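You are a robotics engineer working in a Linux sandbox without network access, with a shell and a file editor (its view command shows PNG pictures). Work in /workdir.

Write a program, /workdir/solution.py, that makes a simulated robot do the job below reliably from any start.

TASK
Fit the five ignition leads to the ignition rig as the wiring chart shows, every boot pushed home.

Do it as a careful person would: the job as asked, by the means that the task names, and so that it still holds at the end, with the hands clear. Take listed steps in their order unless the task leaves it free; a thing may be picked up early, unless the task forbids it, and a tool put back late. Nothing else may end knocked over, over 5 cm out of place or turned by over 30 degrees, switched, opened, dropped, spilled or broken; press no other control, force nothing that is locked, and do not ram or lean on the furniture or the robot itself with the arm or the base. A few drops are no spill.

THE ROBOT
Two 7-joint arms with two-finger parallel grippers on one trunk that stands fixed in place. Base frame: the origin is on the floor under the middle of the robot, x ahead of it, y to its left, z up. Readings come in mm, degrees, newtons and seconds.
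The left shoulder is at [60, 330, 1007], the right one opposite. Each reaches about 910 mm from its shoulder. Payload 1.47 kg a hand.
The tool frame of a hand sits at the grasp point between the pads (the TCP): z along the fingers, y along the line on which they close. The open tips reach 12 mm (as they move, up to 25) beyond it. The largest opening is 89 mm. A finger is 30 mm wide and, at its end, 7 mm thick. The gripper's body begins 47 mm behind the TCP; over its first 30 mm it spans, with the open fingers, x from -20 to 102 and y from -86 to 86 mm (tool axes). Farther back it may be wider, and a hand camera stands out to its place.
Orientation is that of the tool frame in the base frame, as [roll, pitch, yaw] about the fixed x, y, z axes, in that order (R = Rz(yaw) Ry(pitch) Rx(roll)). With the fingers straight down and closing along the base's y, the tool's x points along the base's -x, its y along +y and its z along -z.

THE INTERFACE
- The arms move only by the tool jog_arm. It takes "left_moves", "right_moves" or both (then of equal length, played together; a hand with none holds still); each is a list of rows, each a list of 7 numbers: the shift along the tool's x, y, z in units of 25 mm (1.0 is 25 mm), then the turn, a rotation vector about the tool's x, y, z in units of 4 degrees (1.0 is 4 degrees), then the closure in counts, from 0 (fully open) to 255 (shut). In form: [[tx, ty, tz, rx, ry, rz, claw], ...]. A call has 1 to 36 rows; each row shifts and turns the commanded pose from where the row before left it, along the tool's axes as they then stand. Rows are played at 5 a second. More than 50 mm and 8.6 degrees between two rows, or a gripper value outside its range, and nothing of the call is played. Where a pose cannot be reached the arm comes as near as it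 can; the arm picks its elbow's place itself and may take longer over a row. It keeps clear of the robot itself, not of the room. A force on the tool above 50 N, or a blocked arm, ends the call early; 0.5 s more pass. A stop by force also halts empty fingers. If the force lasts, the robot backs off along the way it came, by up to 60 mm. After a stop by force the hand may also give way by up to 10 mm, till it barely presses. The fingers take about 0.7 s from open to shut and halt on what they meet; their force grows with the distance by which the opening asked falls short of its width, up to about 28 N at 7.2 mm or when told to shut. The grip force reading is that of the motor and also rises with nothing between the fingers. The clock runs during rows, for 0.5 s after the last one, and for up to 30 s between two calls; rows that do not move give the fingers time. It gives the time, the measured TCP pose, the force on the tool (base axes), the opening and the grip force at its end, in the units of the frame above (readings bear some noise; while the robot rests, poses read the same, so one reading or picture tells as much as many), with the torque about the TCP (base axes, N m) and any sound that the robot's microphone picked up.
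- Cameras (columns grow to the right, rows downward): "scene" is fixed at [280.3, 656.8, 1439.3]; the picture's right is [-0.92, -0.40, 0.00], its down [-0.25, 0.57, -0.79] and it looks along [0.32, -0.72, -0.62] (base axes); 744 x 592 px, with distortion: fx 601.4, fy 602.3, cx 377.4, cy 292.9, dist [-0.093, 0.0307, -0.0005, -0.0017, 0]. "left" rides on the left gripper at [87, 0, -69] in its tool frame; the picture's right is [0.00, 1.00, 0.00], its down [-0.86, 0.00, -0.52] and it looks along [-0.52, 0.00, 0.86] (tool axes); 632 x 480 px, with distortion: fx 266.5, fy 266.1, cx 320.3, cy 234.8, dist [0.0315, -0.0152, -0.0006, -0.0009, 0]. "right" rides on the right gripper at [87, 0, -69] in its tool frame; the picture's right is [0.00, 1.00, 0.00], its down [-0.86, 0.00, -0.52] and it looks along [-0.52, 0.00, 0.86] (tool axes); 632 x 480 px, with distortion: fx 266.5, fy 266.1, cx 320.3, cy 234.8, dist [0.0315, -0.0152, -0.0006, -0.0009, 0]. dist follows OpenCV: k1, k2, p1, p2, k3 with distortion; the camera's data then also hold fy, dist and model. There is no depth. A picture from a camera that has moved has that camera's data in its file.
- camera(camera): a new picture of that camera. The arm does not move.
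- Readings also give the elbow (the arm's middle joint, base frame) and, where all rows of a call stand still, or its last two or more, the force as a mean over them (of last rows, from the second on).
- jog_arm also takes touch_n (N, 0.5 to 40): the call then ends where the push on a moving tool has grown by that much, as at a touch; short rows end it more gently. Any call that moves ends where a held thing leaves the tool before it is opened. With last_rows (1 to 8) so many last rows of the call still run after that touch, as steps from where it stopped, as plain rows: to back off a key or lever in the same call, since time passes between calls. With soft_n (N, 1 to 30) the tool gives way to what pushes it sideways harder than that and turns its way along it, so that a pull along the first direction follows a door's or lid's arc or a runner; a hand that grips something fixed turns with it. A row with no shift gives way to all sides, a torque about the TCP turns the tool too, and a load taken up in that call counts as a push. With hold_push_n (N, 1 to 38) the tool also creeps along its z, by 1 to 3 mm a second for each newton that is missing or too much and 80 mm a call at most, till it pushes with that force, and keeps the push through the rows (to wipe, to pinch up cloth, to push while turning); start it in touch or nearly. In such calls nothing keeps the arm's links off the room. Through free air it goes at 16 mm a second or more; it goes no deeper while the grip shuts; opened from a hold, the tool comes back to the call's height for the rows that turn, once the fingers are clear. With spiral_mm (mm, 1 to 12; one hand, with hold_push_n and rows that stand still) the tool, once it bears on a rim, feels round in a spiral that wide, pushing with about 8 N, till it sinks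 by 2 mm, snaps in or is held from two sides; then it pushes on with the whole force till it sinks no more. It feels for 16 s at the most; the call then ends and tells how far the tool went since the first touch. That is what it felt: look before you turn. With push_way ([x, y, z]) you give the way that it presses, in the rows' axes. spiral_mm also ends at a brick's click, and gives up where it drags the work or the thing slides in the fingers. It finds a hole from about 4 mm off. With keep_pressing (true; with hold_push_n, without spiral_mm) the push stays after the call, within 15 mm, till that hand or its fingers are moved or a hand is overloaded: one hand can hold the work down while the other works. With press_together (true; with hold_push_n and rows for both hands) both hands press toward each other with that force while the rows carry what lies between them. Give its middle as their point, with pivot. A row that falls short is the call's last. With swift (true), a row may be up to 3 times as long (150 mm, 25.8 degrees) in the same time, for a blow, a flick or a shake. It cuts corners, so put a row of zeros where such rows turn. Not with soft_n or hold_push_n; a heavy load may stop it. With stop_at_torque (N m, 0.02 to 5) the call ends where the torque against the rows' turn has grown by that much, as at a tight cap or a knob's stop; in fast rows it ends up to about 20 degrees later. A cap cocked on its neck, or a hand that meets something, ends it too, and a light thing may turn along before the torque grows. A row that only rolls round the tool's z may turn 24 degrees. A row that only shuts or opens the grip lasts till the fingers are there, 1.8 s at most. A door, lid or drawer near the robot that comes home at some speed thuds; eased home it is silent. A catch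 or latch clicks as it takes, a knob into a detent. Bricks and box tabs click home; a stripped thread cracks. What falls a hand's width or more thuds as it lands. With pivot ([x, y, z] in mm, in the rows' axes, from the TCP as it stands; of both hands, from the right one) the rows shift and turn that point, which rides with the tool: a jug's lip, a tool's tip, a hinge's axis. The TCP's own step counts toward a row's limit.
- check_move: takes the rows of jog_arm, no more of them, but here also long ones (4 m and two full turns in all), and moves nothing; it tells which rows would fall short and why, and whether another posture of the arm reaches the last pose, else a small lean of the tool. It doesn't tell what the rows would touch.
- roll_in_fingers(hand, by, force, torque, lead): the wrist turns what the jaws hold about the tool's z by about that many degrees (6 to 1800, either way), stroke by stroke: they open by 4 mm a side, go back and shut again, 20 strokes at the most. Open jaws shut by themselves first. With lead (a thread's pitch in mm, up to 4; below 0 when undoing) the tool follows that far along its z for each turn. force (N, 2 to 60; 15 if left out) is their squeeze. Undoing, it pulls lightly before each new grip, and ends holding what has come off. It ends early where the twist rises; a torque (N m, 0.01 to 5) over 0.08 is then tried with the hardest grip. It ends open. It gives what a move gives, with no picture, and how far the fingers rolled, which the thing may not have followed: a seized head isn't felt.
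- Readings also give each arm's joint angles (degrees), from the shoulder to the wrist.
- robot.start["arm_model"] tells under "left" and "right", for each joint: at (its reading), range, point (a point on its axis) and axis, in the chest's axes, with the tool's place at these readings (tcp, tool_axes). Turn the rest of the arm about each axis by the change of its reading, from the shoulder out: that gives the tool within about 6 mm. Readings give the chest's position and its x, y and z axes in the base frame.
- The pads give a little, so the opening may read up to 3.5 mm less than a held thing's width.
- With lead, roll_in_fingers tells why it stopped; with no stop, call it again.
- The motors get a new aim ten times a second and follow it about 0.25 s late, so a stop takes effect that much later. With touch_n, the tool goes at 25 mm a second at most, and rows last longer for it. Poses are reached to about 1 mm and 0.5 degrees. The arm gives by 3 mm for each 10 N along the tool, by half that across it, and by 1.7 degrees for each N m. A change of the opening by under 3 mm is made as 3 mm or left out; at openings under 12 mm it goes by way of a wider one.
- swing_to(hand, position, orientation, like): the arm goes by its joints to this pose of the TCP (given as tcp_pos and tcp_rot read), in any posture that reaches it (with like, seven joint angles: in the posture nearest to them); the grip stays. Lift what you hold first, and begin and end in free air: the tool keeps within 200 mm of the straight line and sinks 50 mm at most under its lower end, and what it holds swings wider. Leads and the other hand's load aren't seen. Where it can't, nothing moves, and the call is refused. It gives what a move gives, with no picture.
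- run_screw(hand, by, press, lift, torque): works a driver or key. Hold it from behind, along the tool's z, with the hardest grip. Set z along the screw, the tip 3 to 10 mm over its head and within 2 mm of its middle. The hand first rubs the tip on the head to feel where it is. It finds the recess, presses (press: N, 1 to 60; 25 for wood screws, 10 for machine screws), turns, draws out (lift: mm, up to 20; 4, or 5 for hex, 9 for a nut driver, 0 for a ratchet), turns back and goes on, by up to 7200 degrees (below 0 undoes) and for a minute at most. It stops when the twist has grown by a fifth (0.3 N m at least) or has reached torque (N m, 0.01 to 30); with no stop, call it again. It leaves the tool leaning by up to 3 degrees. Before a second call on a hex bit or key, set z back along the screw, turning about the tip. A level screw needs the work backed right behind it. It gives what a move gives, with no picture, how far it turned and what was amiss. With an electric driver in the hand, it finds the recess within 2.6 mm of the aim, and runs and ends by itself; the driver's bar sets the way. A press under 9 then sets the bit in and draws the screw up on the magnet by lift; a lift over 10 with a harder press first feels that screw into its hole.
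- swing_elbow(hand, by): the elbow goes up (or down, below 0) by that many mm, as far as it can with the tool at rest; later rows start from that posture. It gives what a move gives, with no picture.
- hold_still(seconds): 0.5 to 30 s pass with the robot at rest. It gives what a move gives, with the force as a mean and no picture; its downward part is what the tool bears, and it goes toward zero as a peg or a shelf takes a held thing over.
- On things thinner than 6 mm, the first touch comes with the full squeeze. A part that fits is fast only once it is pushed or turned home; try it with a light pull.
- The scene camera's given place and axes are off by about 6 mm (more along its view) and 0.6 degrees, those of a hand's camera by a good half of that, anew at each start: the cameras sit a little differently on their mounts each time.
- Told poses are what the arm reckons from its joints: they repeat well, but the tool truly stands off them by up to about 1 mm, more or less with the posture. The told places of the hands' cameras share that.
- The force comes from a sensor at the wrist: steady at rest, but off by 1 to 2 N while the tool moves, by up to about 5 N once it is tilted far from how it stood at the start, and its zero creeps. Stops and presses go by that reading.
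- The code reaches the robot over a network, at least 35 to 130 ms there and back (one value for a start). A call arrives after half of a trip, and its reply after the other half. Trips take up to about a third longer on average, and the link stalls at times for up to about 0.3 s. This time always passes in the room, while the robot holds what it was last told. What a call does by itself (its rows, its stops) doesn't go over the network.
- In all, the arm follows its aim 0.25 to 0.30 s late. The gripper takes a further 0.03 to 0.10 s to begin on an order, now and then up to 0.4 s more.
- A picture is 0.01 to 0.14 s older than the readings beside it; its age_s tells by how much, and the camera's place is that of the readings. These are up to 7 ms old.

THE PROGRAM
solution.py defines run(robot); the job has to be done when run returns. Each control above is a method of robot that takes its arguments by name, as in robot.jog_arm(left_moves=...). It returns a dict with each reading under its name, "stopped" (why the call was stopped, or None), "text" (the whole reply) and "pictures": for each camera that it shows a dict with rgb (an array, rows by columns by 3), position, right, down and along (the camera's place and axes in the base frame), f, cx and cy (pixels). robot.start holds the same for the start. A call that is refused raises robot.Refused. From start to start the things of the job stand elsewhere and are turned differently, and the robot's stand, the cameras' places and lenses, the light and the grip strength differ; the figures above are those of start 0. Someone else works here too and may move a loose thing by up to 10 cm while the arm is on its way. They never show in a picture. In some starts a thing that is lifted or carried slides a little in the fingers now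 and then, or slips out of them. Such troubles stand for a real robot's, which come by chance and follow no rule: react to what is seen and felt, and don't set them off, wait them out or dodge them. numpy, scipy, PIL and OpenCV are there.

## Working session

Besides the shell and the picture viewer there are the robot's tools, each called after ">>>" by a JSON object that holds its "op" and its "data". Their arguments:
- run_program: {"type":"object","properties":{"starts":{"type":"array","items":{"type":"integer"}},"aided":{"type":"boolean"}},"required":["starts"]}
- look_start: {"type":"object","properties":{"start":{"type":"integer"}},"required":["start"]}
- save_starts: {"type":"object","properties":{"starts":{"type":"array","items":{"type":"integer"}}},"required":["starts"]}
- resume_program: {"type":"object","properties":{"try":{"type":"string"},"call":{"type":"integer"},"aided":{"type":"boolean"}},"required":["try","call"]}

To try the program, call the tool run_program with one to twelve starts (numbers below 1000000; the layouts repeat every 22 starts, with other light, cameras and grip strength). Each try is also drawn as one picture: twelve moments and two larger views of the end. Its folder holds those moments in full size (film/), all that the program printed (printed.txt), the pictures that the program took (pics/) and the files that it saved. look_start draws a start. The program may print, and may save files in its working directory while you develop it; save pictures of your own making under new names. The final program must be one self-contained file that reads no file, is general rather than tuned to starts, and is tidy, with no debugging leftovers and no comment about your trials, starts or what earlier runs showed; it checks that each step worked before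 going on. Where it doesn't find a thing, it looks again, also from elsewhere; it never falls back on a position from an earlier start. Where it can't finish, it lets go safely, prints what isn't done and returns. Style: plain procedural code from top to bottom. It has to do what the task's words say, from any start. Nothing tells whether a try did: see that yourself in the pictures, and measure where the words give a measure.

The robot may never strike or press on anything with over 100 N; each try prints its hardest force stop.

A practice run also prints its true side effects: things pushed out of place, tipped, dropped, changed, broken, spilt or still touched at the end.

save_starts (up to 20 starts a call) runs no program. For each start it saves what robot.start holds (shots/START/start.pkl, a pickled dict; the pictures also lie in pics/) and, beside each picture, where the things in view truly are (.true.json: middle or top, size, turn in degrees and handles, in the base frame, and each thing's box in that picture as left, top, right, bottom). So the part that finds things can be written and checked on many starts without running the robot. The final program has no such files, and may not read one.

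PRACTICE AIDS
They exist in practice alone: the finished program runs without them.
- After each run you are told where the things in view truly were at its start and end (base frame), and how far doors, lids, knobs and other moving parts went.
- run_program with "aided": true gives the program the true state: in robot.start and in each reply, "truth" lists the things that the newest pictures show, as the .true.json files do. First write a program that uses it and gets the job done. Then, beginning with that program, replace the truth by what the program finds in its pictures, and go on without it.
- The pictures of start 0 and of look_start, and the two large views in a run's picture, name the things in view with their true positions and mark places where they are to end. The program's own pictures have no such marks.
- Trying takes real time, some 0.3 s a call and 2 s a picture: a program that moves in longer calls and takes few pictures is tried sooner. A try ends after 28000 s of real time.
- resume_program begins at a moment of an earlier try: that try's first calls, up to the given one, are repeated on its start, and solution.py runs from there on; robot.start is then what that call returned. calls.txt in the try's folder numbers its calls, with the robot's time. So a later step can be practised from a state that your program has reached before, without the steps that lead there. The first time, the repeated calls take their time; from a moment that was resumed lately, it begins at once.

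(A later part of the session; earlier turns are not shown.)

View /workdir/runs/059_start500030/film.png

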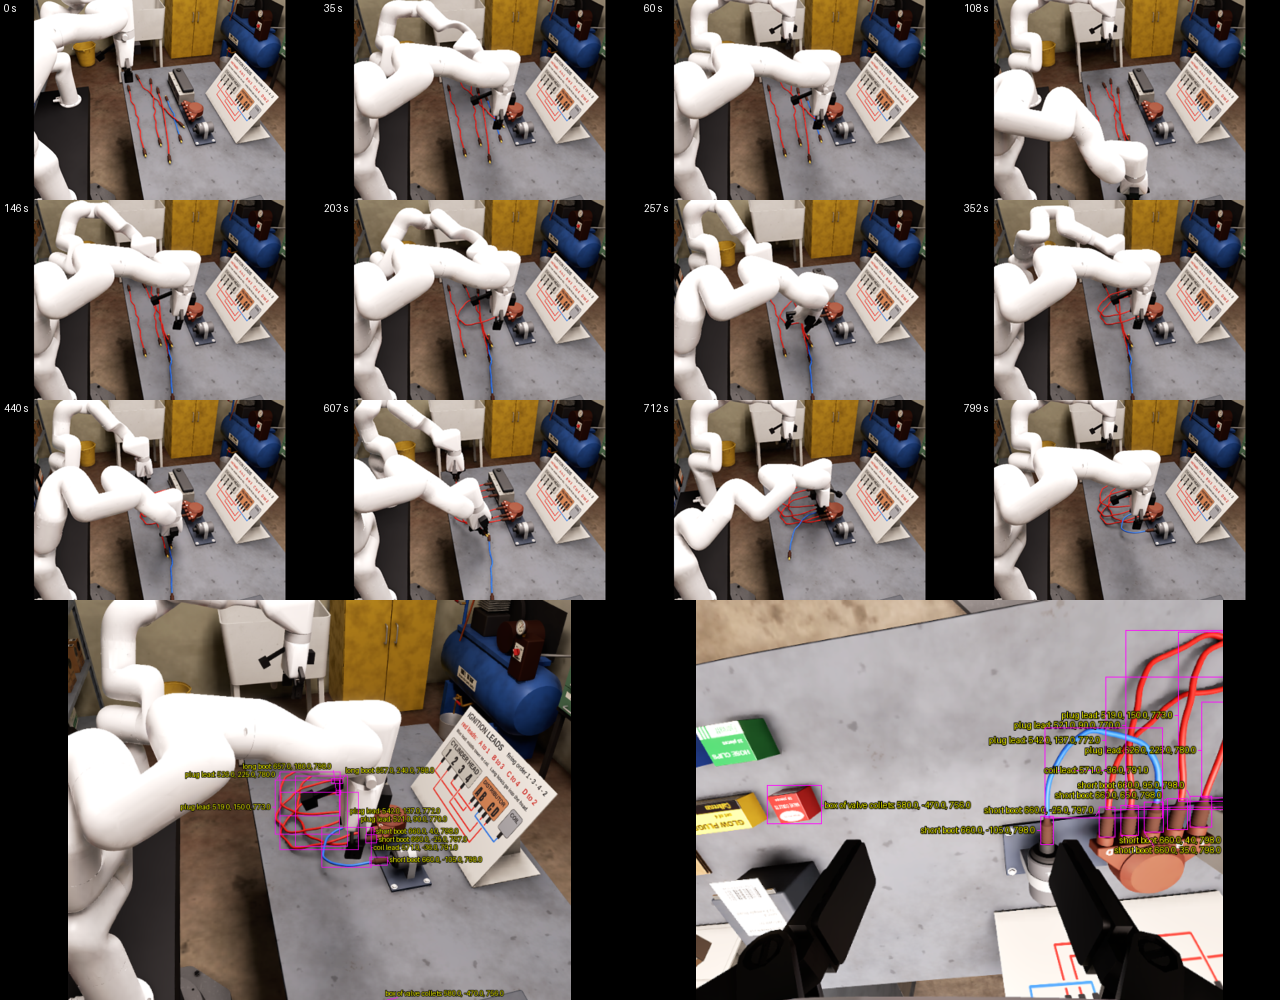

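>>> {"op": "run_program", "data": {"starts": [500038,500039,500040,500041,500042,500043,500044,500045,500046,500047,500048]}}

```text
start 500038: the program ran to its end; ended at 674 s after 405 calls; force stops 0; side effects: none; picture: runs/060_start500038/film.png
truly, at the start (base frame, mm): plug lead middle [474.0, -155.0, 744.0]; long boot middle [478.0, 119.0, 748.0], turned -2.0 degrees; short boot middle [464.0, -419.0, 747.0], turned -1.0 degrees; plug lead middle [520.0, -17.0, 744.0]; long boot middle [524.0, 257.0, 748.0], turned -1.0 degrees; short boot middle [511.0, -281.0, 747.0], turned -1.0 degrees; plug lead middle [602.0, 28.0, 744.0]; long boot middle [628.0, 301.0, 748.0], turned -6.0 degrees; short boot middle [571.0, -234.0, 747.0], turned -6.0 degrees; plug lead middle [687.0, -169.0, 744.0]; long boot middle [672.0, 104.0, 748.0], turned -4.0 degrees; short boot middle [726.0, -430.0, 747.0], turned 9.0 degrees; coil lead middle [681.0, -192.0, 746.0]; short boot middle [705.0, -25.0, 747.0], turned -9.0 degrees; short boot middle [646.0, -357.0, 747.0], turned 168.0 degrees
truly, at the end (base frame, mm): plug lead middle [589.0, -63.0, 781.0]; long boot middle [706.0, 100.0, 798.0], turned -87.0 degrees; short boot middle [709.0, -225.0, 798.0], turned 91.0 degrees; plug lead middle [577.0, 25.0, 779.0]; long boot middle [707.0, 160.0, 798.0], turned -87.0 degrees; short boot middle [709.0, -105.0, 798.0], turned 92.0 degrees; plug lead middle [569.0, -52.0, 772.0]; long boot middle [706.0, 40.0, 798.0], turned -88.0 degrees; short boot middle [710.0, -135.0, 798.0], turned 90.0 degrees; plug lead middle [570.0, -109.0, 769.0]; long boot middle [707.0, -20.0, 798.0], turned -89.0 degrees; short boot middle [710.0,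 -196.0, 798.0], turned 93.0 degrees; coil lead middle [620.0, -235.0, 792.0]; short boot middle [710.0, -165.0, 798.0], turned -90.0 degrees; short boot middle [710.0, -305.0, 798.0], turned -92.0 degrees; box of valve collets middle [630.0, -670.0, 756.0], turned -90.0 degrees
All five leads are fitted.

start 500039: the program ran to its end; ended at 736 s after 441 calls; force stops 0; side effects: none; picture: runs/060_start500039/film.png
truly, at the start (base frame, mm): plug lead middle [424.0, 30.0, 744.0]; long boot middle [429.0, 304.0, 748.0], turned -2.0 degrees; short boot middle [413.0, -233.0, 747.0], turned -2.0 degrees; plug lead middle [477.0, -20.0, 744.0]; long boot middle [473.0, 254.0, 748.0], turned 0.0 degrees; short boot middle [476.0, -284.0, 747.0], turned 0.0 degrees; plug lead middle [519.0, 0.0, 744.0]; long boot middle [516.0, 274.0, 748.0], turned 0.0 degrees; short boot middle [516.0, -264.0, 747.0], turned 0.0 degrees; plug lead middle [597.0, -121.0, 744.0]; long boot middle [623.0, 152.0, 748.0], turned -7.0 degrees; short boot middle [570.0, -383.0, 747.0], turned -5.0 degrees; coil lead middle [583.0, -197.0, 747.0]; short boot middle [490.0, -59.0, 753.0], turned 41.0 degrees; short boot middle [636.0, -355.0, 747.0], turned -167.0 degrees
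truly, at the end (base frame, mm): plug lead middle [519.0, 1.0, 771.0]; long boot middle [657.0, 90.0, 798.0], turned -88.0 degrees; short boot middle [660.0, -85.0, 798.0], turned 92.0 degrees; plug lead middle [539.0, -13.0, 781.0]; long boot middle [656.0, 150.0, 798.0], turned -88.0 degrees; short boot middle [659.0, -175.0, 798.0], turned 91.0 degrees; plug lead middle [526.0, 74.0, 780.0]; long boot middle [657.0, 210.0, 797.0], turned -89.0 degrees; short boot middle [660.0, -55.0, 798.0], turned -95.0 degrees; plug lead middle [521.0, -60.0, 769.0]; long boot middle [657.0, 30.0, 798.0], turned -87.0 degrees; short boot middle [660.0, -146.0, 798.0], turned 95.0 degrees; coil lead middle [571.0, -185.0, 792.0]; short boot middle [660.0, -115.0, 798.0], turned -89.0 degrees; short boot middle [659.0, -255.0, 798.0], turned 90.0 degrees; box of valve collets middle [580.0, -620.0, 756.0], turned -90.0 degrees
All five leads are fitted.

start 500040: the program ran to its end; ended at 957 s after 649 calls; force stops 0; side effects: none; picture: runs/060_start500040/film.png
truly, at the start (base frame, mm): plug lead middle [321.0, 38.0, 744.0]; long boot middle [321.0, 312.0, 748.0], turned -1.0 degrees; short boot middle [315.0, -225.0, 747.0], turned -1.0 degrees; plug lead middle [463.0, -100.0, 746.0]; long boot middle [441.0, 172.0, 749.0], turned 7.0 degrees; short boot middle [455.0, -363.0, 747.0], turned -1.0 degrees; plug lead middle [484.0, 85.0, 744.0]; long boot middle [517.0, 357.0, 748.0], turned -5.0 degrees; short boot middle [472.0, -177.0, 752.0], turned 16.0 degrees; plug lead middle [416.0, 0.0, 744.0]; long boot middle [403.0, 274.0, 748.0], turned 2.0 degrees; short boot middle [424.0, -263.0, 747.0], turned 4.0 degrees; coil lead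 middle [486.0, -104.0, 744.0]; short boot middle [497.0, 64.0, 747.0], turned -4.0 degrees; short boot middle [472.0, -272.0, 747.0], turned -4.0 degrees; wiring chart middle [848.0, 58.0, 873.0], turned -87.0 degrees
truly, at the end (base frame, mm): plug lead middle [428.0, 73.0, 779.0]; long boot middle [557.0, 210.0, 798.0], turned -87.0 degrees; short boot middle [560.0, -55.0, 798.0], turned 92.0 degrees; plug lead middle [421.0, -3.0, 772.0]; long boot middle [556.0, 90.0, 798.0], turned 89.0 degrees; short boot middle [560.0, -85.0, 798.0], turned 88.0 degrees; plug lead middle [423.0, -49.0, 768.0]; long boot middle [557.0, 30.0, 798.0], turned -89.0 degrees; short boot middle [559.0, -146.0, 798.0], turned 95.0 degrees; plug lead middle [440.0, -12.0, 782.0]; long boot middle [557.0, 150.0, 798.0], turned -88.0 degrees; short boot middle [560.0, -175.0, 798.0], turned 91.0 degrees; coil lead middle [471.0, -186.0, 790.0]; short boot middle [560.0, -115.0, 798.0], turned -88.0 degrees; short boot middle [560.0, -255.0, 798.0], turned 92.0 degrees; box of valve collets middle [480.0, -620.0, 756.0], turned -90.0 degrees
All five leads are fitted.

start 500041: the program ran to its end; ended at 858 s after 480 calls; force stops 0; side effects: none; picture: runs/060_start500041/film.png
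truly, at the start (base frame, mm): plug lead middle [316.0, 24.0, 744.0]; long boot middle [319.0, 298.0, 748.0], turned -1.0 degrees; short boot middle [307.0, -239.0, 747.0], turned -1.0 degrees; plug lead middle [491.0, -82.0, 744.0]; long boot middle [502.0, 192.0, 748.0], turned -3.0 degrees; short boot middle [474.0, -345.0, 747.0], turned -3.0 degrees; plug lead middle [392.0, 32.0, 744.0]; long boot middle [413.0, 305.0, 748.0], turned -5.0 degrees; short boot middle [366.0, -231.0, 747.0], turned -5.0 degrees; plug lead middle [445.0, 28.0, 744.0]; long boot middle [460.0, 301.0, 748.0], turned -4.0 degrees; short boot middle [425.0, -235.0, 747.0], turned -4.0 degrees; coil lead middle [524.0, -132.0, 744.0]; short boot middle [525.0, 36.0, 747.0], turned -1.0 degrees; short boot middle [520.0, -301.0, 747.0], turned -1.0 degrees
truly, at the end (base frame, mm): plug lead middle [427.0, 124.0, 779.0]; long boot middle [556.0, 260.0, 798.0], turned -88.0 degrees; short boot middle [560.0, -5.0, 798.0], turned 93.0 degrees; plug lead middle [421.0, -9.0, 768.0]; long boot middle [556.0, 80.0, 798.0], turned -88.0 degrees; short boot middle [560.0, -96.0, 798.0], turned 94.0 degrees; plug lead middle [440.0, 37.0, 781.0]; long boot middle [557.0, 200.0, 798.0], turned -88.0 degrees; short boot middle [560.0, -125.0, 798.0], turned 91.0 degrees; plug lead middle [420.0, 49.0, 772.0]; long boot middle [557.0, 140.0, 798.0], turned -88.0 degrees; short boot middle [560.0, -35.0, 798.0], turned 91.0 degrees; coil lead middle [471.0, -136.0, 791.0]; short boot middle [560.0, -65.0, 798.0], turned -88.0 degrees; short boot middle [560.0, -205.0, 798.0], turned 93.0 degrees; box of valve collets middle [480.0, -570.0, 756.0], turned -90.0 degrees
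Trying again, as socket D is out of reach with this grip.
All five leads are fitted.

start 500042: the program ran to its end; ended at 773 s after 463 calls; force stops 0; side effects: none; picture: runs/060_start500042/film.png
truly, at the start (base frame, mm): plug lead middle [338.0, 107.0, 744.0]; long boot middle [319.0, 381.0, 748.0], turned 3.0 degrees; short boot middle [351.0, -156.0, 747.0], turned 3.0 degrees; plug lead middle [448.0, -65.0, 744.0]; long boot middle [489.0, 206.0, 748.0], turned -9.0 degrees; short boot middle [388.0, -321.0, 747.0], turned -17.0 degrees; plug lead middle [403.0, 75.0, 744.0]; long boot middle [391.0, 348.0, 748.0], turned 2.0 degrees; short boot middle [410.0, -189.0, 747.0], turned 2.0 degrees; plug lead middle [455.0, 8.0, 747.0]; long boot middle [438.0, 279.0, 748.0], turned -2.0 degrees; short boot middle [541.0, -235.0, 749.0], turned 24.0 degrees; coil lead middle [527.0, -88.0, 744.0]; short boot middle [533.0, 80.0, 747.0], turned -3.0 degrees; short boot middle [518.0, -257.0, 748.0], turned -2.0 degrees
truly, at the end (base frame, mm): plug lead middle [428.0, 124.0, 780.0]; long boot middle [557.0, 260.0, 798.0], turned -87.0 degrees; short boot middle [560.0, -5.0, 798.0], turned 93.0 degrees; plug lead middle [440.0, 37.0, 782.0]; long boot middle [556.0, 200.0, 798.0], turned -88.0 degrees; short boot middle [560.0, -125.0, 798.0], turned 92.0 degrees; plug lead middle [421.0, -10.0, 768.0]; long boot middle [557.0, 80.0, 798.0], turned -89.0 degrees; short boot middle [560.0, -96.0, 797.0], turned 94.0 degrees; plug lead middle [420.0, 46.0, 773.0]; long boot middle [557.0, 140.0, 798.0], turned -90.0 degrees; short boot middle [560.0, -35.0, 798.0], turned 91.0 degrees; coil lead middle [471.0, -136.0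, 791.0]; short boot middle [560.0, -65.0, 798.0], turned -88.0 degrees; short boot middle [559.0, -205.0, 798.0], turned 90.0 degrees; box of valve collets middle [480.0, -570.0, 756.0], turned -90.0 degrees
Trying again, as a finger came down on something.
All five leads are fitted.

start 500043: the program ran to its end; ended at 1039 s after 611 calls; force stops 0; side effects: none; picture: runs/060_start500043/film.png
truly, at the start (base frame, mm): plug lead middle [333.0, 61.0, 744.0]; long boot middle [331.0, 335.0, 748.0], turned 0.0 degrees; short boot middle [329.0, -202.0, 747.0], turned 0.0 degrees; plug lead middle [474.0, 204.0, 745.0]; long boot middle [411.0, 471.0, 748.0], turned 13.0 degrees; short boot middle [523.0, -54.0, 754.0], turned 10.0 degrees; plug lead middle [522.0, 5.0, 744.0]; long boot middle [486.0, 277.0, 748.0], turned 8.0 degrees; short boot middle [554.0, -256.0, 747.0], turned 9.0 degrees; plug lead middle [436.0, 101.0, 744.0]; long boot middle [453.0, 374.0, 749.0], turned -10.0 degrees; short boot middle [420.0, -162.0, 747.0], turned -3.0 degrees; coil lead middle [507.0, -70.0, 747.0]; short boot middle [554.0, 92.0, 748.0], turned 169.0 degrees; short boot middle [483.0, -236.0, 747.0], turned -5.0 degrees
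truly, at the end (base frame, mm): plug lead middle [419.0, 100.0, 771.0]; long boot middle [556.0, 190.0, 798.0], turned -88.0 degrees; short boot middle [559.0, 15.0, 798.0], turned 91.0 degrees; plug lead middle [427.0, 174.0, 779.0]; long boot middle [556.0, 310.0, 797.0], turned -87.0 degrees; short boot middle [560.0, 45.0, 798.0], turned 93.0 degrees; plug lead middle [440.0, 86.0, 781.0]; long boot middle [557.0, 250.0, 798.0], turned -89.0 degrees; short boot middle [560.0, -75.0, 798.0], turned 91.0 degrees; plug lead middle [420.0, 44.0, 769.0]; long boot middle [557.0, 130.0, 798.0], turned -89.0 degrees; short boot middle [560.0, -46.0, 798.0], turned 94.0 degrees; coil lead middle [471.0, -84.0, 795.0]; short boot middle [560.0, -15.0, 798.0], turned 91.0 degrees; short boot middle [560.0, -155.0, 798.0], turned 89.0 degrees; box of valve collets middle [480.0, -520.0, 756.0], turned -90.0 degrees
Trying again, as the lead slipped out of the right hand.
Trying again, as the lead slipped out of the right hand.
All five leads are fitted.

start 500044: the program ran to its end; ended at 3113 s after 1515 calls; force stops 1, the hardest at 50 N; side effects: none; picture: runs/060_start500044/film.png
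truly, at the start (base frame, mm): plug lead middle [488.0, -86.0, 744.0]; long boot middle [554.0, 181.0, 750.0], turned 175.0 degrees; short boot middle [430.0, -343.0, 750.0], turned -177.0 degrees; plug lead middle [407.0, 33.0, 744.0]; long boot middle [392.0, 307.0, 748.0], turned 3.0 degrees; short boot middle [416.0, -230.0, 747.0], turned 3.0 degrees; plug lead middle [465.0, -1.0, 744.0]; long boot middle [465.0, 273.0, 748.0], turned -1.0 degrees; short boot middle [445.0, -263.0, 754.0], turned 7.0 degrees; plug lead middle [464.0, -15.0, 748.0]; long boot middle [485.0, 257.0, 748.0], turned 171.0 degrees; short boot middle [487.0, -276.0, 747.0], turned -173.0 degrees; coil lead middle [586.0, -110.0, 744.0]; short boot middle [583.0, 58.0, 747.0], turned 1.0 degrees; short boot middle [587.0, -279.0, 747.0], turned 1.0 degrees
truly, at the end (base frame, mm): plug lead middle [503.0, -25.0, 780.0]; long boot middle [607.0, 149.0, 798.0], turned 93.0 degrees; short boot middle [610.0, -174.0, 798.0], turned -92.0 degrees; plug lead middle [473.0, -31.0, 775.0]; long boot middle [606.0, 30.0, 798.0], turned -90.0 degrees; short boot middle [610.0, -145.0, 798.0], turned 91.0 degrees; plug lead middle [469.0, 6.0, 777.0]; long boot middle [607.0, 90.0, 798.0], turned -92.0 degrees; short boot middle [610.0, -85.0, 798.0], turned 91.0 degrees; plug lead middle [523.0, 20.0, 788.0]; long boot middle [606.0, 209.0, 798.0], turned -89.0 degrees; short boot middle [608.0, -56.0, 798.0], turned -87.0 degrees; coil lead middle [478.0, -282.0, 768.0]; short boot middle [497.0, -114.0, 791.0], turned -114.0 degrees; short boot middle [460.0, -448.0, 748.0], turned 169.0 degrees; box of valve collets middle [530.0, -620.0, 756.0], turned -90.0 degrees
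Trying again, as a boot is no longer where it was seen.
Trying again, as the lead slipped out of the right hand.
Trying again, as the lead slipped out of the right hand.
Giving up: too many tries have failed.
Not done: no boot is surely home in middle, coil.

start 500045: the program ran to its end; ended at 756 s after 477 calls; force stops 0; side effects: none; picture: runs/060_start500045/film.png
truly, at the start (base frame, mm): plug lead middle [326.0, 87.0, 744.0]; long boot middle [321.0, 361.0, 748.0], turned 0.0 degrees; short boot middle [325.0, -176.0, 747.0], turned 0.0 degrees; plug lead middle [375.0, 72.0, 744.0]; long boot middle [370.0, 345.0, 748.0], turned 0.0 degrees; short boot middle [374.0, -192.0, 747.0], turned 0.0 degrees; plug lead middle [463.0, -8.0, 744.0]; long boot middle [476.0, 266.0, 748.0], turned -3.0 degrees; short boot middle [445.0, -271.0, 747.0], turned -3.0 degrees; plug lead middle [534.0, 31.0, 744.0]; long boot middle [521.0, 305.0, 748.0], turned 2.0 degrees; short boot middle [541.0, -232.0, 747.0], turned 2.0 degrees; coil lead middle [508.0, -61.0, 744.0]; short boot middle [518.0, 108.0, 747.0], turned -4.0 degrees; short boot middle [495.0, -229.0, 747.0], turned -4.0 degrees
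truly, at the end (base frame, mm): plug lead middle [427.0, 175.0, 777.0]; long boot middle [556.0, 310.0, 797.0], turned -87.0 degrees; short boot middle [560.0, 45.0, 798.0], turned 93.0 degrees; plug lead middle [440.0, 87.0, 780.0]; long boot middle [557.0, 250.0, 798.0], turned -88.0 degrees; short boot middle [560.0, -75.0, 798.0], turned 92.0 degrees; plug lead middle [420.0, 100.0, 769.0]; long boot middle [556.0, 190.0, 798.0], turned -88.0 degrees; short boot middle [560.0, 15.0, 798.0], turned 91.0 degrees; plug lead middle [432.0, 35.0, 769.0]; long boot middle [557.0, 130.0, 798.0], turned -89.0 degrees; short boot middle [560.0, -46.0, 798.0], turned 94.0 degrees; coil lead middle [470.0, -85.0, 792.0]; short boot middle [559.0, -15.0, 798.0], turned -90.0 degrees; short boot middle [560.0, -155.0, 798.0], turned -93.0 degrees; box of valve collets middle [480.0, -520.0, 756.0], turned -90.0 degrees
Trying again, as a boot is no longer where it was seen.
All five leads are fitted.

start 500046: the program ran to its end; ended at 706 s after 416 calls; force stops 0; side effects: none; picture: runs/060_start500046/film.png
truly, at the start (base frame, mm): plug lead middle [462.0, 93.0, 745.0]; long boot middle [468.0, 365.0, 748.0], turned -4.0 degrees; short boot middle [433.0, -166.0, 748.0], turned -15.0 degrees; plug lead middle [462.0, 3.0, 749.0]; long boot middle [449.0, 276.0, 754.0], turned -167.0 degrees; short boot middle [463.0, -260.0, 747.0], turned 2.0 degrees; plug lead middle [515.0, 0.0, 744.0]; long boot middle [515.0, 273.0, 748.0], turned -1.0 degrees; short boot middle [510.0, -264.0, 747.0], turned -1.0 degrees; plug lead middle [561.0, 102.0, 744.0]; long boot middle [556.0, 375.0, 748.0], turned 0.0 degrees; short boot middle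 [560.0, -162.0, 747.0], turned 0.0 degrees; coil lead middle [608.0, -43.0, 744.0]; short boot middle [582.0, 124.0, 747.0], turned 8.0 degrees; short boot middle [631.0, -210.0, 747.0], turned 8.0 degrees
truly, at the end (base frame, mm): plug lead middle [538.0, -14.0, 781.0]; long boot middle [657.0, 150.0, 798.0], turned -90.0 degrees; short boot middle [660.0, -175.0, 798.0], turned -92.0 degrees; plug lead middle [519.0, -4.0, 776.0]; long boot middle [656.0, 90.0, 798.0], turned 88.0 degrees; short boot middle [660.0, -85.0, 798.0], turned 88.0 degrees; plug lead middle [528.0, 75.0, 779.0]; long boot middle [656.0, 210.0, 798.0], turned -88.0 degrees; short boot middle [660.0, -55.0, 798.0], turned 93.0 degrees; plug lead middle [521.0, -56.0, 768.0]; long boot middle [657.0, 30.0, 798.0], turned -89.0 degrees; short boot middle [660.0, -146.0, 798.0], turned 95.0 degrees; coil lead middle [571.0, -186.0, 790.0]; short boot middle [660.0, -115.0, 798.0], turned -88.0 degrees; short boot middle [660.0, -255.0, 798.0], turned 94.0 degrees; box of valve collets middle [580.0, -620.0, 756.0], turned -90.0 degrees
All five leads are fitted.

start 500047: the program ran to its end; ended at 725 s after 433 calls; force stops 0; side effects: none; picture: runs/060_start500047/film.png
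truly, at the start (base frame, mm): plug lead middle [374.0, 72.0, 744.0]; long boot middle [382.0, 345.0, 748.0], turned -2.0 degrees; short boot middle [361.0, -192.0, 747.0], turned -2.0 degrees; plug lead middle [416.0, 49.0, 744.0]; long boot middle [424.0, 323.0, 748.0], turned -2.0 degrees; short boot middle [402.0, -214.0, 747.0], turned -2.0 degrees; plug lead middle [468.0, 140.0, 744.0]; long boot middle [481.0, 413.0, 748.0], turned -3.0 degrees; short boot middle [450.0, -123.0, 747.0], turned -3.0 degrees; plug lead middle [538.0, -64.0, 748.0]; long boot middle [505.0, 208.0, 748.0], turned 8.0 degrees; short boot middle [546.0, -327.0, 749.0], turned -179.0 degrees; coil lead middle [549.0, -5.0, 745.0]; short boot middle [577.0, 160.0, 747.0], turned -8.0 degrees; short boot middle [494.0, -164.0, 748.0], turned 156.0 degrees
truly, at the end (base frame, mm): plug lead middle [490.0, 37.0, 783.0]; long boot middle [607.0, 200.0, 798.0], turned -88.0 degrees; short boot middle [610.0, -125.0, 798.0], turned 91.0 degrees; plug lead middle [477.0, 124.0, 781.0]; long boot middle [607.0, 260.0, 798.0], turned -88.0 degrees; short boot middle [610.0, -5.0, 798.0], turned 93.0 degrees; plug lead middle [469.0, 50.0, 772.0]; long boot middle [607.0, 140.0, 798.0], turned -88.0 degrees; short boot middle [610.0, -35.0, 798.0], turned 92.0 degrees; plug lead middle [470.0, -6.0, 770.0]; long boot middle [606.0, 80.0, 798.0], turned -93.0 degrees; short boot middle [610.0, -96.0, 798.0], turned -88.0 degrees; coil lead middle [521.0, -134.0, 795.0]; short boot middle [610.0, -65.0, 798.0], turned 91.0 degrees; short boot middle [610.0, -205.0, 798.0], turned 89.0 degrees; box of valve collets middle [530.0, -570.0, 756.0], turned -90.0 degrees
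All five leads are fitted.

start 500048: the program ran to its end; ended at 736 s after 428 calls; force stops 0; side effects: none; picture: runs/060_start500048/film.png
truly, at the start (base frame, mm): plug lead middle [421.0, 149.0, 744.0]; long boot middle [417.0, 423.0, 748.0], turned 0.0 degrees; short boot middle [418.0, -115.0, 747.0], turned 0.0 degrees; plug lead middle [503.0, 2.0, 744.0]; long boot middle [477.0, 275.0, 748.0], turned 5.0 degrees; short boot middle [540.0, -260.0, 747.0], turned 10.0 degrees; plug lead middle [558.0, 66.0, 746.0]; long boot middle [603.0, 329.0, 748.0], turned 0.0 degrees; short boot middle [420.0, -149.0, 748.0], turned -55.0 degrees; plug lead middle [583.0, -14.0, 746.0]; long boot middle [538.0, 256.0, 748.0], turned 7.0 degrees; short boot middle [626.0, -274.0, 747.0], turned 10.0 degrees; coil lead middle [617.0, 18.0, 748.0]; short boot middle [640.0, 185.0, 747.0], turned 178.0 degrees; short boot middle [574.0, -144.0, 748.0], turned -20.0 degrees
truly, at the end (base frame, mm): plug lead middle [520.0, 40.0, 770.0]; long boot middle [657.0, 130.0, 798.0], turned -89.0 degrees; short boot middle [660.0, -46.0, 798.0], turned 94.0 degrees; plug lead middle [528.0, 176.0, 777.0]; long boot middle [656.0, 310.0, 798.0], turned -88.0 degrees; short boot middle [660.0, 45.0, 797.0], turned 94.0 degrees; plug lead middle [544.0, 87.0, 768.0]; long boot middle [657.0, 250.0, 798.0], turned -87.0 degrees; short boot middle [660.0, -75.0, 798.0], turned 92.0 degrees; plug lead middle [519.0, 100.0, 773.0]; long boot middle [657.0, 190.0, 798.0], turned -89.0 degrees; short boot middle [660.0, 15.0, 798.0], turned 90.0 degrees; coil lead middle [571.0, -84.0, 793.0]; short boot middle [660.0, -15.0, 798.0], turned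 91.0 degrees; short boot middle [660.0, -155.0, 798.0], turned 87.0 degrees; box of valve collets middle [580.0, -520.0, 756.0], turned -90.0 degrees
All five leads are fitted.
```

View /workdir/runs/060_start500044/film.png

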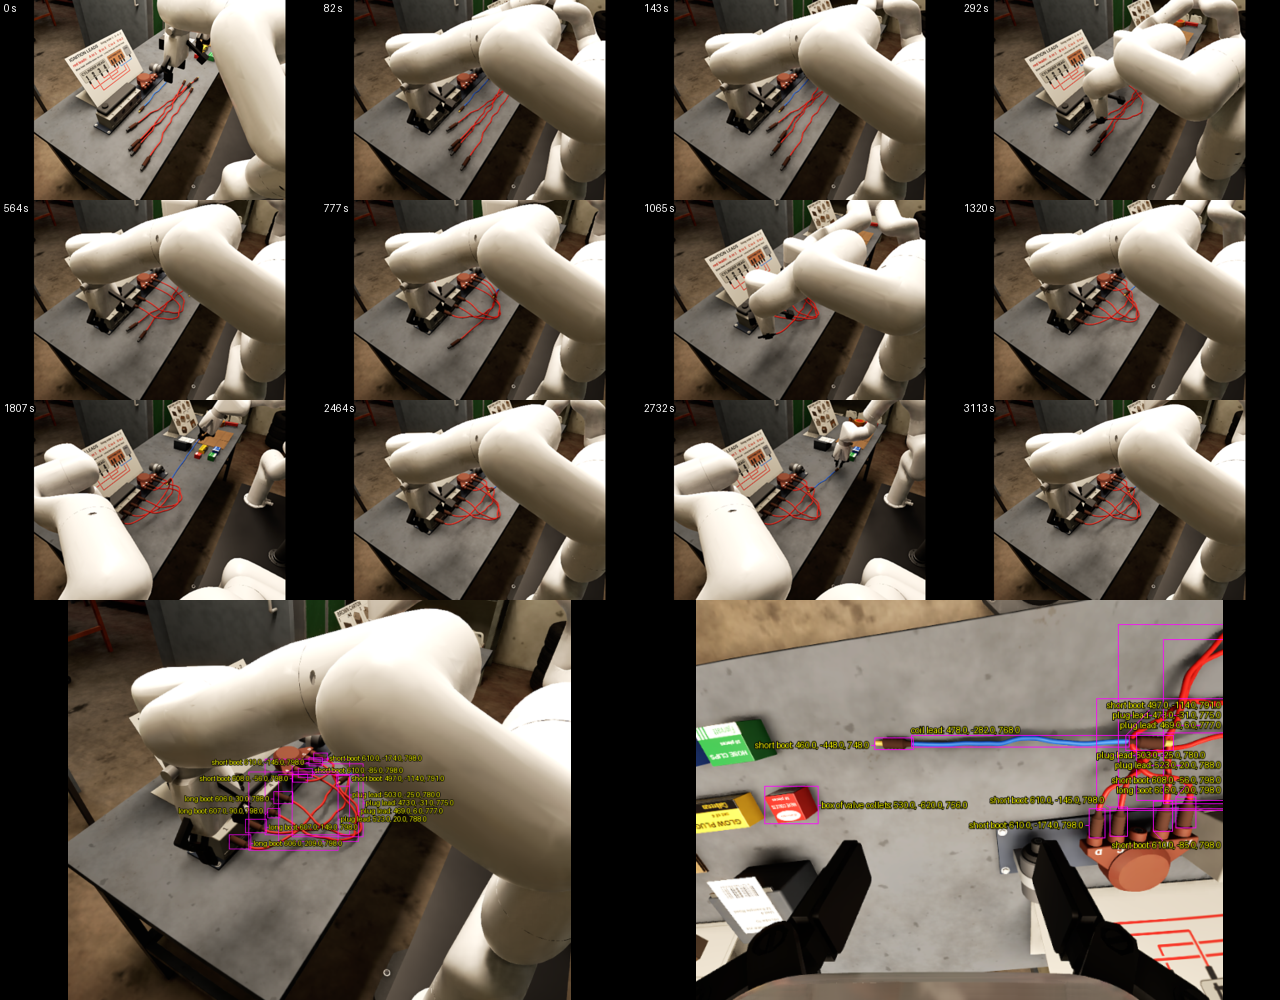

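```bash
cd /workdir; cat runs/060_start500044/printed.txt; cd dev && python frompics.py 060_start500044 2>&1 | tail -50
```

```text
Trying again, as a boot is no longer where it was seen.
Trying again, as the lead slipped out of the right hand.
Trying again, as the lead slipped out of the right hand.
Giving up: too many tries have failed.
Not done: no boot is surely home in middle, coil.
  survey 0 snap 17 call 42 
  survey 1 snap 23 call 66 
  survey 2 snap 29 call 91 
  survey 3 snap 36 call 114 
  survey 4 snap 46 call 179 4C
  survey 5 snap 57 call 258 34BC
  survey 6 snap 63 call 278 34BC
  survey 7 snap 69 call 303 34BC
  survey 8 snap 75 call 327 34BC
  survey 9 snap 81 call 351 34BC
  survey 10 snap 92 call 421 234BCD
  survey 11 snap 98 call 444 234BCD
  survey 12 snap 104 call 468 234BCD
  survey 13 snap 110 call 491 234BCD
  survey 14 snap 116 call 515 234BCD
  survey 15 snap 122 call 538 234BCD
  survey 16 snap 132 call 615 1234ABCD
  survey 17 snap 138 call 639 1234ABCD
  survey 18 snap 144 call 663 1234ABCD
  survey 19 snap 150 call 697 1234ABCD
  survey 20 snap 156 call 721 1234ABCD
  survey 21 snap 162 call 746 1234ABCD
  survey 22 snap 168 call 779 1234ABCD
  survey 23 snap 174 call 803 1234ABCD
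  survey 24 snap 180 call 827 1234ABCD
  survey 25 snap 186 call 864 1234ABCD
  survey 26 snap 192 call 887 1234ABCD
  survey 27 snap 198 call 911 1234ABCD
  survey 28 snap 204 call 943 1234ABCD
  survey 29 snap 210 call 967 1234ABCD
  survey 30 snap 216 call 990 1234ABCD
  survey 31 snap 222 call 1022 1234ABCD
  survey 32 snap 228 call 1046 1234ABCD
  survey 33 snap 234 call 1070 1234ABCD
  survey 34 snap 240 call 1102 1234ABCD
  survey 35 snap 246 call 1127 1234ABCD
  survey 36 snap 252 call 1151 1234ABCD
  survey 37 snap 258 call 1184 1234ABCD
  survey 38 snap 264 call 1207 1234ABCD
  survey 39 snap 270 call 1232 1234ABCD
  survey 40 snap 276 call 1266 1234ABCD
  survey 41 snap 282 call 1290 1234ABCD
  survey 42 snap 288 call 1314 1234ABCD
  survey 43 snap 294 call 1347 1234ABCD
  survey 44 snap 300 call 1371 1234ABCD
  survey 45 snap 306 call 1396 1234ABCD
  survey 46 snap 312 call 1420 1234ABCD
  survey 47 snap 318 call 1443 1234ABCD
  survey 48 snap 324 call 1467 1234ABCD
  survey 49 snap 330 call 1500 1234ABCD
```

```bash
cd /workdir && cat src/j_run.py
```

```text
# ---------------------------------------------------------------- the job

def loose_leads(job, views):
    """The leads that have a boot lying on the bench."""
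    job.shares = bench_map(views)
    boots = [boot for boot in find_boots(job.shares)
             if not (boot.centre[0] > -50.0 and abs(direction(boot.heading)[0]) > 0.85
                     and any(abs(boot.centre[1] - SOCKETS[socket]) < 35.0 for socket in job.seated))]
    job.heights = height_map(job, job.shares, boots)
    leads = find_leads(job.shares, boots)
    for lead in leads:
        lead.buried = leads_above(job.shares, lead, leads)
    return leads


def covered_sides(lead, loops):
    """The sides on which these loops would keep a hand from a lead's boot.

    The blue lead is drawn out by its right end, so only that counts. That end must also leave the nook beside the coil,
    as soon as no other lead lies on it and at the latest before tower D is taken.
    """
    if lead.colour == "red":
        return {side for side, boot in lead.ends.items() if under_loops(boot.centre, loops) > 0.0}
    deepest = 60.0 if lead.buried > 0.5 and "D" not in loops else -55.0
    return {"right"} if under_loops(lead.path[-1], RED_SOCKETS) > deepest else set()


def blue_shift(job, leads):
    """The best way to bring the blue lead, whole or in the parts that are seen of it, to the right of the red loops."""
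    shifts = [best_shift_of(job, lead, {"left"}, RED_SOCKETS) for lead in leads] + [feeding_shift(job)]
    return min(shifts, key=lambda shift: shift.cost)


def clearing_shift(job, lead, loops):
    if lead.colour == "blue":
        return blue_shift(job, [lead])
    return best_shift_of(job, lead, covered_sides(lead, loops), loops)


def has_strayed(job, lead):
    """Whether one end of a lead lies out of sight on the rig or hangs over the bench's front edge."""
    x, y, _ = lead.path[job.shares[..., CHANNEL[lead.colour]][cells_of(lead.path)] > 0.5].T
    return len(lead.ends) == 1 and (np.sum((x > 10.0) & (y > -180.0) & (y < 385.0)) > 8 or np.any(x < FRONT_EDGE - 4.0))


def touches(lead, points, gap):
    return distances(points_of(lead), points).min() < gap


def red_choices(job, sockets, leads):
    """Things (cost, action, its arguments) that could be done next toward fitting a red lead, the topmost first.

    A lead is fitted once both its boots can be taken and its loop will cover no other boot; until then leads are
    shifted. The longer that goes on, the more is left to chance, so that no fruitless shift is repeated for ever.
    """
    def weariness():
        return 0.5 * job.shifts + max(job.shifts + job.setbacks - 3, 0) * job.chance.random()

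    loops = job.seated | set(sockets.values())
    covered = [(lead, clearing_shift(job, lead, loops)) for lead in leads if covered_sides(lead, loops)]
    for lead in leads:
        burden = 3.5 * min(lead.buried, 1.3) - lead.path[:, 0].mean() / 100.0
        if lead.colour == "blue":
            reds = [other for other in leads if other.colour == "red"]
            if lead.path[-1, 1] > -350.0 and any(touches(lead, points_of(other), 14.0) for other in reds):
                shift = clearing_shift(job, lead, loops)
                yield burden - 0.7 + 0.15 * shift.cost + weariness(), shift_lead, shift
            continue
        grasps = fitting_grasps(job, lead, sockets)
        blocked = [boot for side, boot in lead.ends.items() if side not in grasps or lead.buried > 0.5]
        freeing = [clearing_shift(job, other, loops) for other in leads if other.colour == "blue"
                   and other.buried < 0.5 and any(touches(other, boot.centre[None], 26.0) for boot in blocked)]
        shifts = [shift for other, shift in covered if other is not lead]
        burden += len(shifts)
        if len(grasps) == 2:
            yield burden + 4.0 * len(shifts + freeing), fit_red, sockets, grasps
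        else:
            shifts = [best_shift_of(job, lead, set(HANDS) - set(grasps), loops)]
            for grasp in filter(None, (best_grasp(job, hand, boot, job.heights) for hand, boot in lead.ends.items())):
                cost = -4.0 if has_strayed(job, lead) else burden + 1.3
                yield cost + 2.0 * failures_at(job, grasp.part) + weariness(), hoist, grasp
        for shift in shifts + freeing:
            yield burden + 0.15 * shift.cost + weariness(), shift_lead, shift


def start_red(job, sockets, leads):
    choices = list(red_choices(job, sockets, leads))
    for c in choices: log('   CHOICE', round(c[0], 1), c[1].__name__, *([c[3]['left'].part.centre[:2]] if c[1] is fit_red else [c[2].part.centre[:2]] if c[1] is hoist else [round(c[2].cost, 1)] + ([c[2].grasp.part.centre[:2], c[2].place[:2]] if c[2].cost < np.inf else [])))  #DEV
    cost, action, *arguments = min(choices, key=lambda choice: choice[0], default=(np.inf, None))
    if cost == np.inf:
        raise Setback("no red lead can be taken")
    action(job, *arguments)


def start_blue(job, sockets, leads):
    """Draw the blue lead out to the right of the red loops, and from there plug its left end into the distributor.

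    Every third time it is lifted out instead of dragged, as its boot may have hooked on a loop.
    """
    for lead in leads:
        grasp = fitting_grasps(job, lead, sockets).get("left")
        if grasp and under_loops(grasp.part.centre, job.seated) < (10.0 if job.shifts < 3 else 60.0):
            return fit_blue(job, sockets["left"], grasp, lead)
    for lead in leads:
        holds = holds_on(job, lead, "right") if job.shifts % 3 == 2 else []
        if holds and holds[0].part.kind != CABLE:
            return hoist(job, holds[0])
    shift = blue_shift(job, leads)
    if shift.cost == np.inf:
        raise Setback("the blue lead cannot be taken")
    return shift_lead(job, shift)


def possible_ends(job, leads, kind):
    """The boots of this kind, each as a lead of its own, that may be the half fitted lead's loose end; likeliest first.

    That end has no partner on the bench (counts 1), and it does not lie where another lead's boot lay (counts 2).
    """
    ends = [SimpleNamespace(colour=lead.colour, ends={side: boot}, path=lead.path, likelihood=(len(lead.ends) == 1)
                            + 2 * all(length(boot.centre[:2] - place[:2]) > 15.0 for place in job.strangers))
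            for lead in leads for side, boot in lead.ends.items() if boot.kind == kind]
    return sorted(ends, key=lambda end: -end.likelihood)


def finish_lead(job, colour, sockets, leads):
    """Fit the loose end of a lead whose other end is in. If that keeps failing, unplug it and lay it out afresh."""
    fixed, side = HANDS if sockets["left"] in job.seated else HANDS[::-1]
    hand, socket = hand_for(colour, side), sockets[side]
    job.tries[socket] += 1
    if job.tries[socket] > 7:
        log('   UNPLUG', sockets[fixed])  #DEV
        job.tries[socket] = 0
        return unplug(job, hand_for(colour, fixed), sockets[fixed], colour)
    overhang = pieces_at_edge(job, hand, colour, [lead for lead in leads if len(lead.ends) == 2])
    for lead in possible_ends(job, leads, kind_for(socket)):
        if lead.likelihood > (2 if overhang and colour == "red" else 0):
            for grasp in fitting_grasps(job, lead, dict.fromkeys(HANDS, socket)).values():
                return fit_red(job, sockets, {side: grasp}) if colour == "red" else fit_blue(job, socket, grasp, lead)
            shift = best_shift_of(job, lead, set(lead.ends), job.seated, anchor=sockets[fixed])
            if shift.cost < np.inf:
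                return shift_lead(job, shift)
    for grasp in filter(None, (best_grasp(job, hand, piece, job.heights) for piece in overhang if colour == "blue")):
        return fetch(job, grasp, sockets[fixed])
    job.tries[socket] += 3
    raise Setback(f"the loose end for socket {socket} cannot be taken")


def check_sockets(job, views):
    """Forget boots that are not in their sockets after all. Gives how far those stand out that are not surely home."""
    outs = {socket: standing_out(views, socket) for socket in job.seated}
    log('   OUT', outs)  #DEV
    job.seated = {socket for socket, out in outs.items() if out is not None}
    job.snapped &= job.seated
    return {socket: max(outs[socket], 0.0) for socket in sorted(job.seated)
            if outs[socket] > 3.0 or socket not in job.snapped}


def next_step(job, plan):
    """Look at everything and do the next thing that is needed. False if nothing is left to do."""
    views = survey(job)
    for socket, out in check_sockets(job, views).items():
        if job.pushes[socket] < 3:
            log('   REPUSH', socket, out)  #DEV
            job.pushes[socket] += 1
            hand = "left" if socket.isdigit() else "right"
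            take_seated(job, hand, socket, "red" if socket in RED_SOCKETS else "blue", out)
            push_home(job, hand, socket)
            release(job, hand)
            if out < 1.5:
                job.snapped.add(socket)
            return True
    for colour, sockets in plan:
        fitted = len(job.seated & set(sockets.values()))
        if fitted < 2:
            job.sockets, leads = sockets, loose_leads(job, views)
            log('STEP', colour, *sockets.values(), fitted, 't', job.reading['t']); log_leads(job, leads)  #DEV
            if fitted:
                finish_lead(job, colour, sockets, [lead for lead in leads if lead.colour == colour])
                return True
            job.strangers = [boot.centre for lead in leads for boot in lead.ends.values()]
            if colour == "red":
                start_red(job, sockets, leads)
            else:
                start_blue(job, sockets, [lead for lead in leads if lead.colour == colour])
            return True
    return False


def let_go(job):
    """Empty the hands, first one that has failed at a socket, as its grip may be poor."""
    while job.held:
        with contextlib.suppress(Setback):
            put_away(job, min(job.held, key=lambda hand: (job.held[hand].socket is None, hand)))


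def fit_leads(job):
    """Work through the leads, the innermost loop first and the blue lead last."""
    wiring = sorted(read_chart(job), key=lambda pair: SOCKETS[pair[1]])
    plan = [("red", {"left": cylinder, "right": tower}) for tower, cylinder in wiring]
    plan.append(("blue", {"left": "middle", "right": "coil"}))
    for _ in range(MOST_STEPS):
        try:
            if not next_step(job, plan):
                return
            job.setbacks = 0
        except (Setback, job.robot.Refused) as setback:
            log('SETBACK', setback)  #DEV
            print(f"Trying again, as {setback}.")
            let_go(job)
            job.setbacks += 1
            if job.setbacks >= MOST_SETBACKS:
                break
    raise Stuck("too many tries have failed")


def run(robot):
    job = SimpleNamespace(robot=robot, reading=robot.start, rig=(SEARCH_MIDDLE, np.eye(3)),
                          opening={hand: FULL_OPENING for hand in HANDS},
                          camera_error={hand: np.zeros(6) for hand in HANDS},
                          held={}, seated=set(), snapped=set(), shares=None, heights=None, sockets={},
                          failures=[], strangers=[], snaps=0, shifts=0, setbacks=0,
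                          tries=Counter(), pushes=Counter(), chance=np.random.default_rng(0))
    try:
        calibrate(job, find_rig(job))
        fit_leads(job)
    except (Stuck, robot.Refused) as trouble:
        print(f"Giving up: {trouble}.")
        with contextlib.suppress(robot.Refused):
            let_go(job)
            for hand in HANDS:
                withdraw(job, hand)
    missing = [socket for socket in SOCKETS if socket not in job.snapped]
    print(f"Not done: no boot is surely home in {', '.join(missing)}." if missing else "All five leads are fitted.")
```

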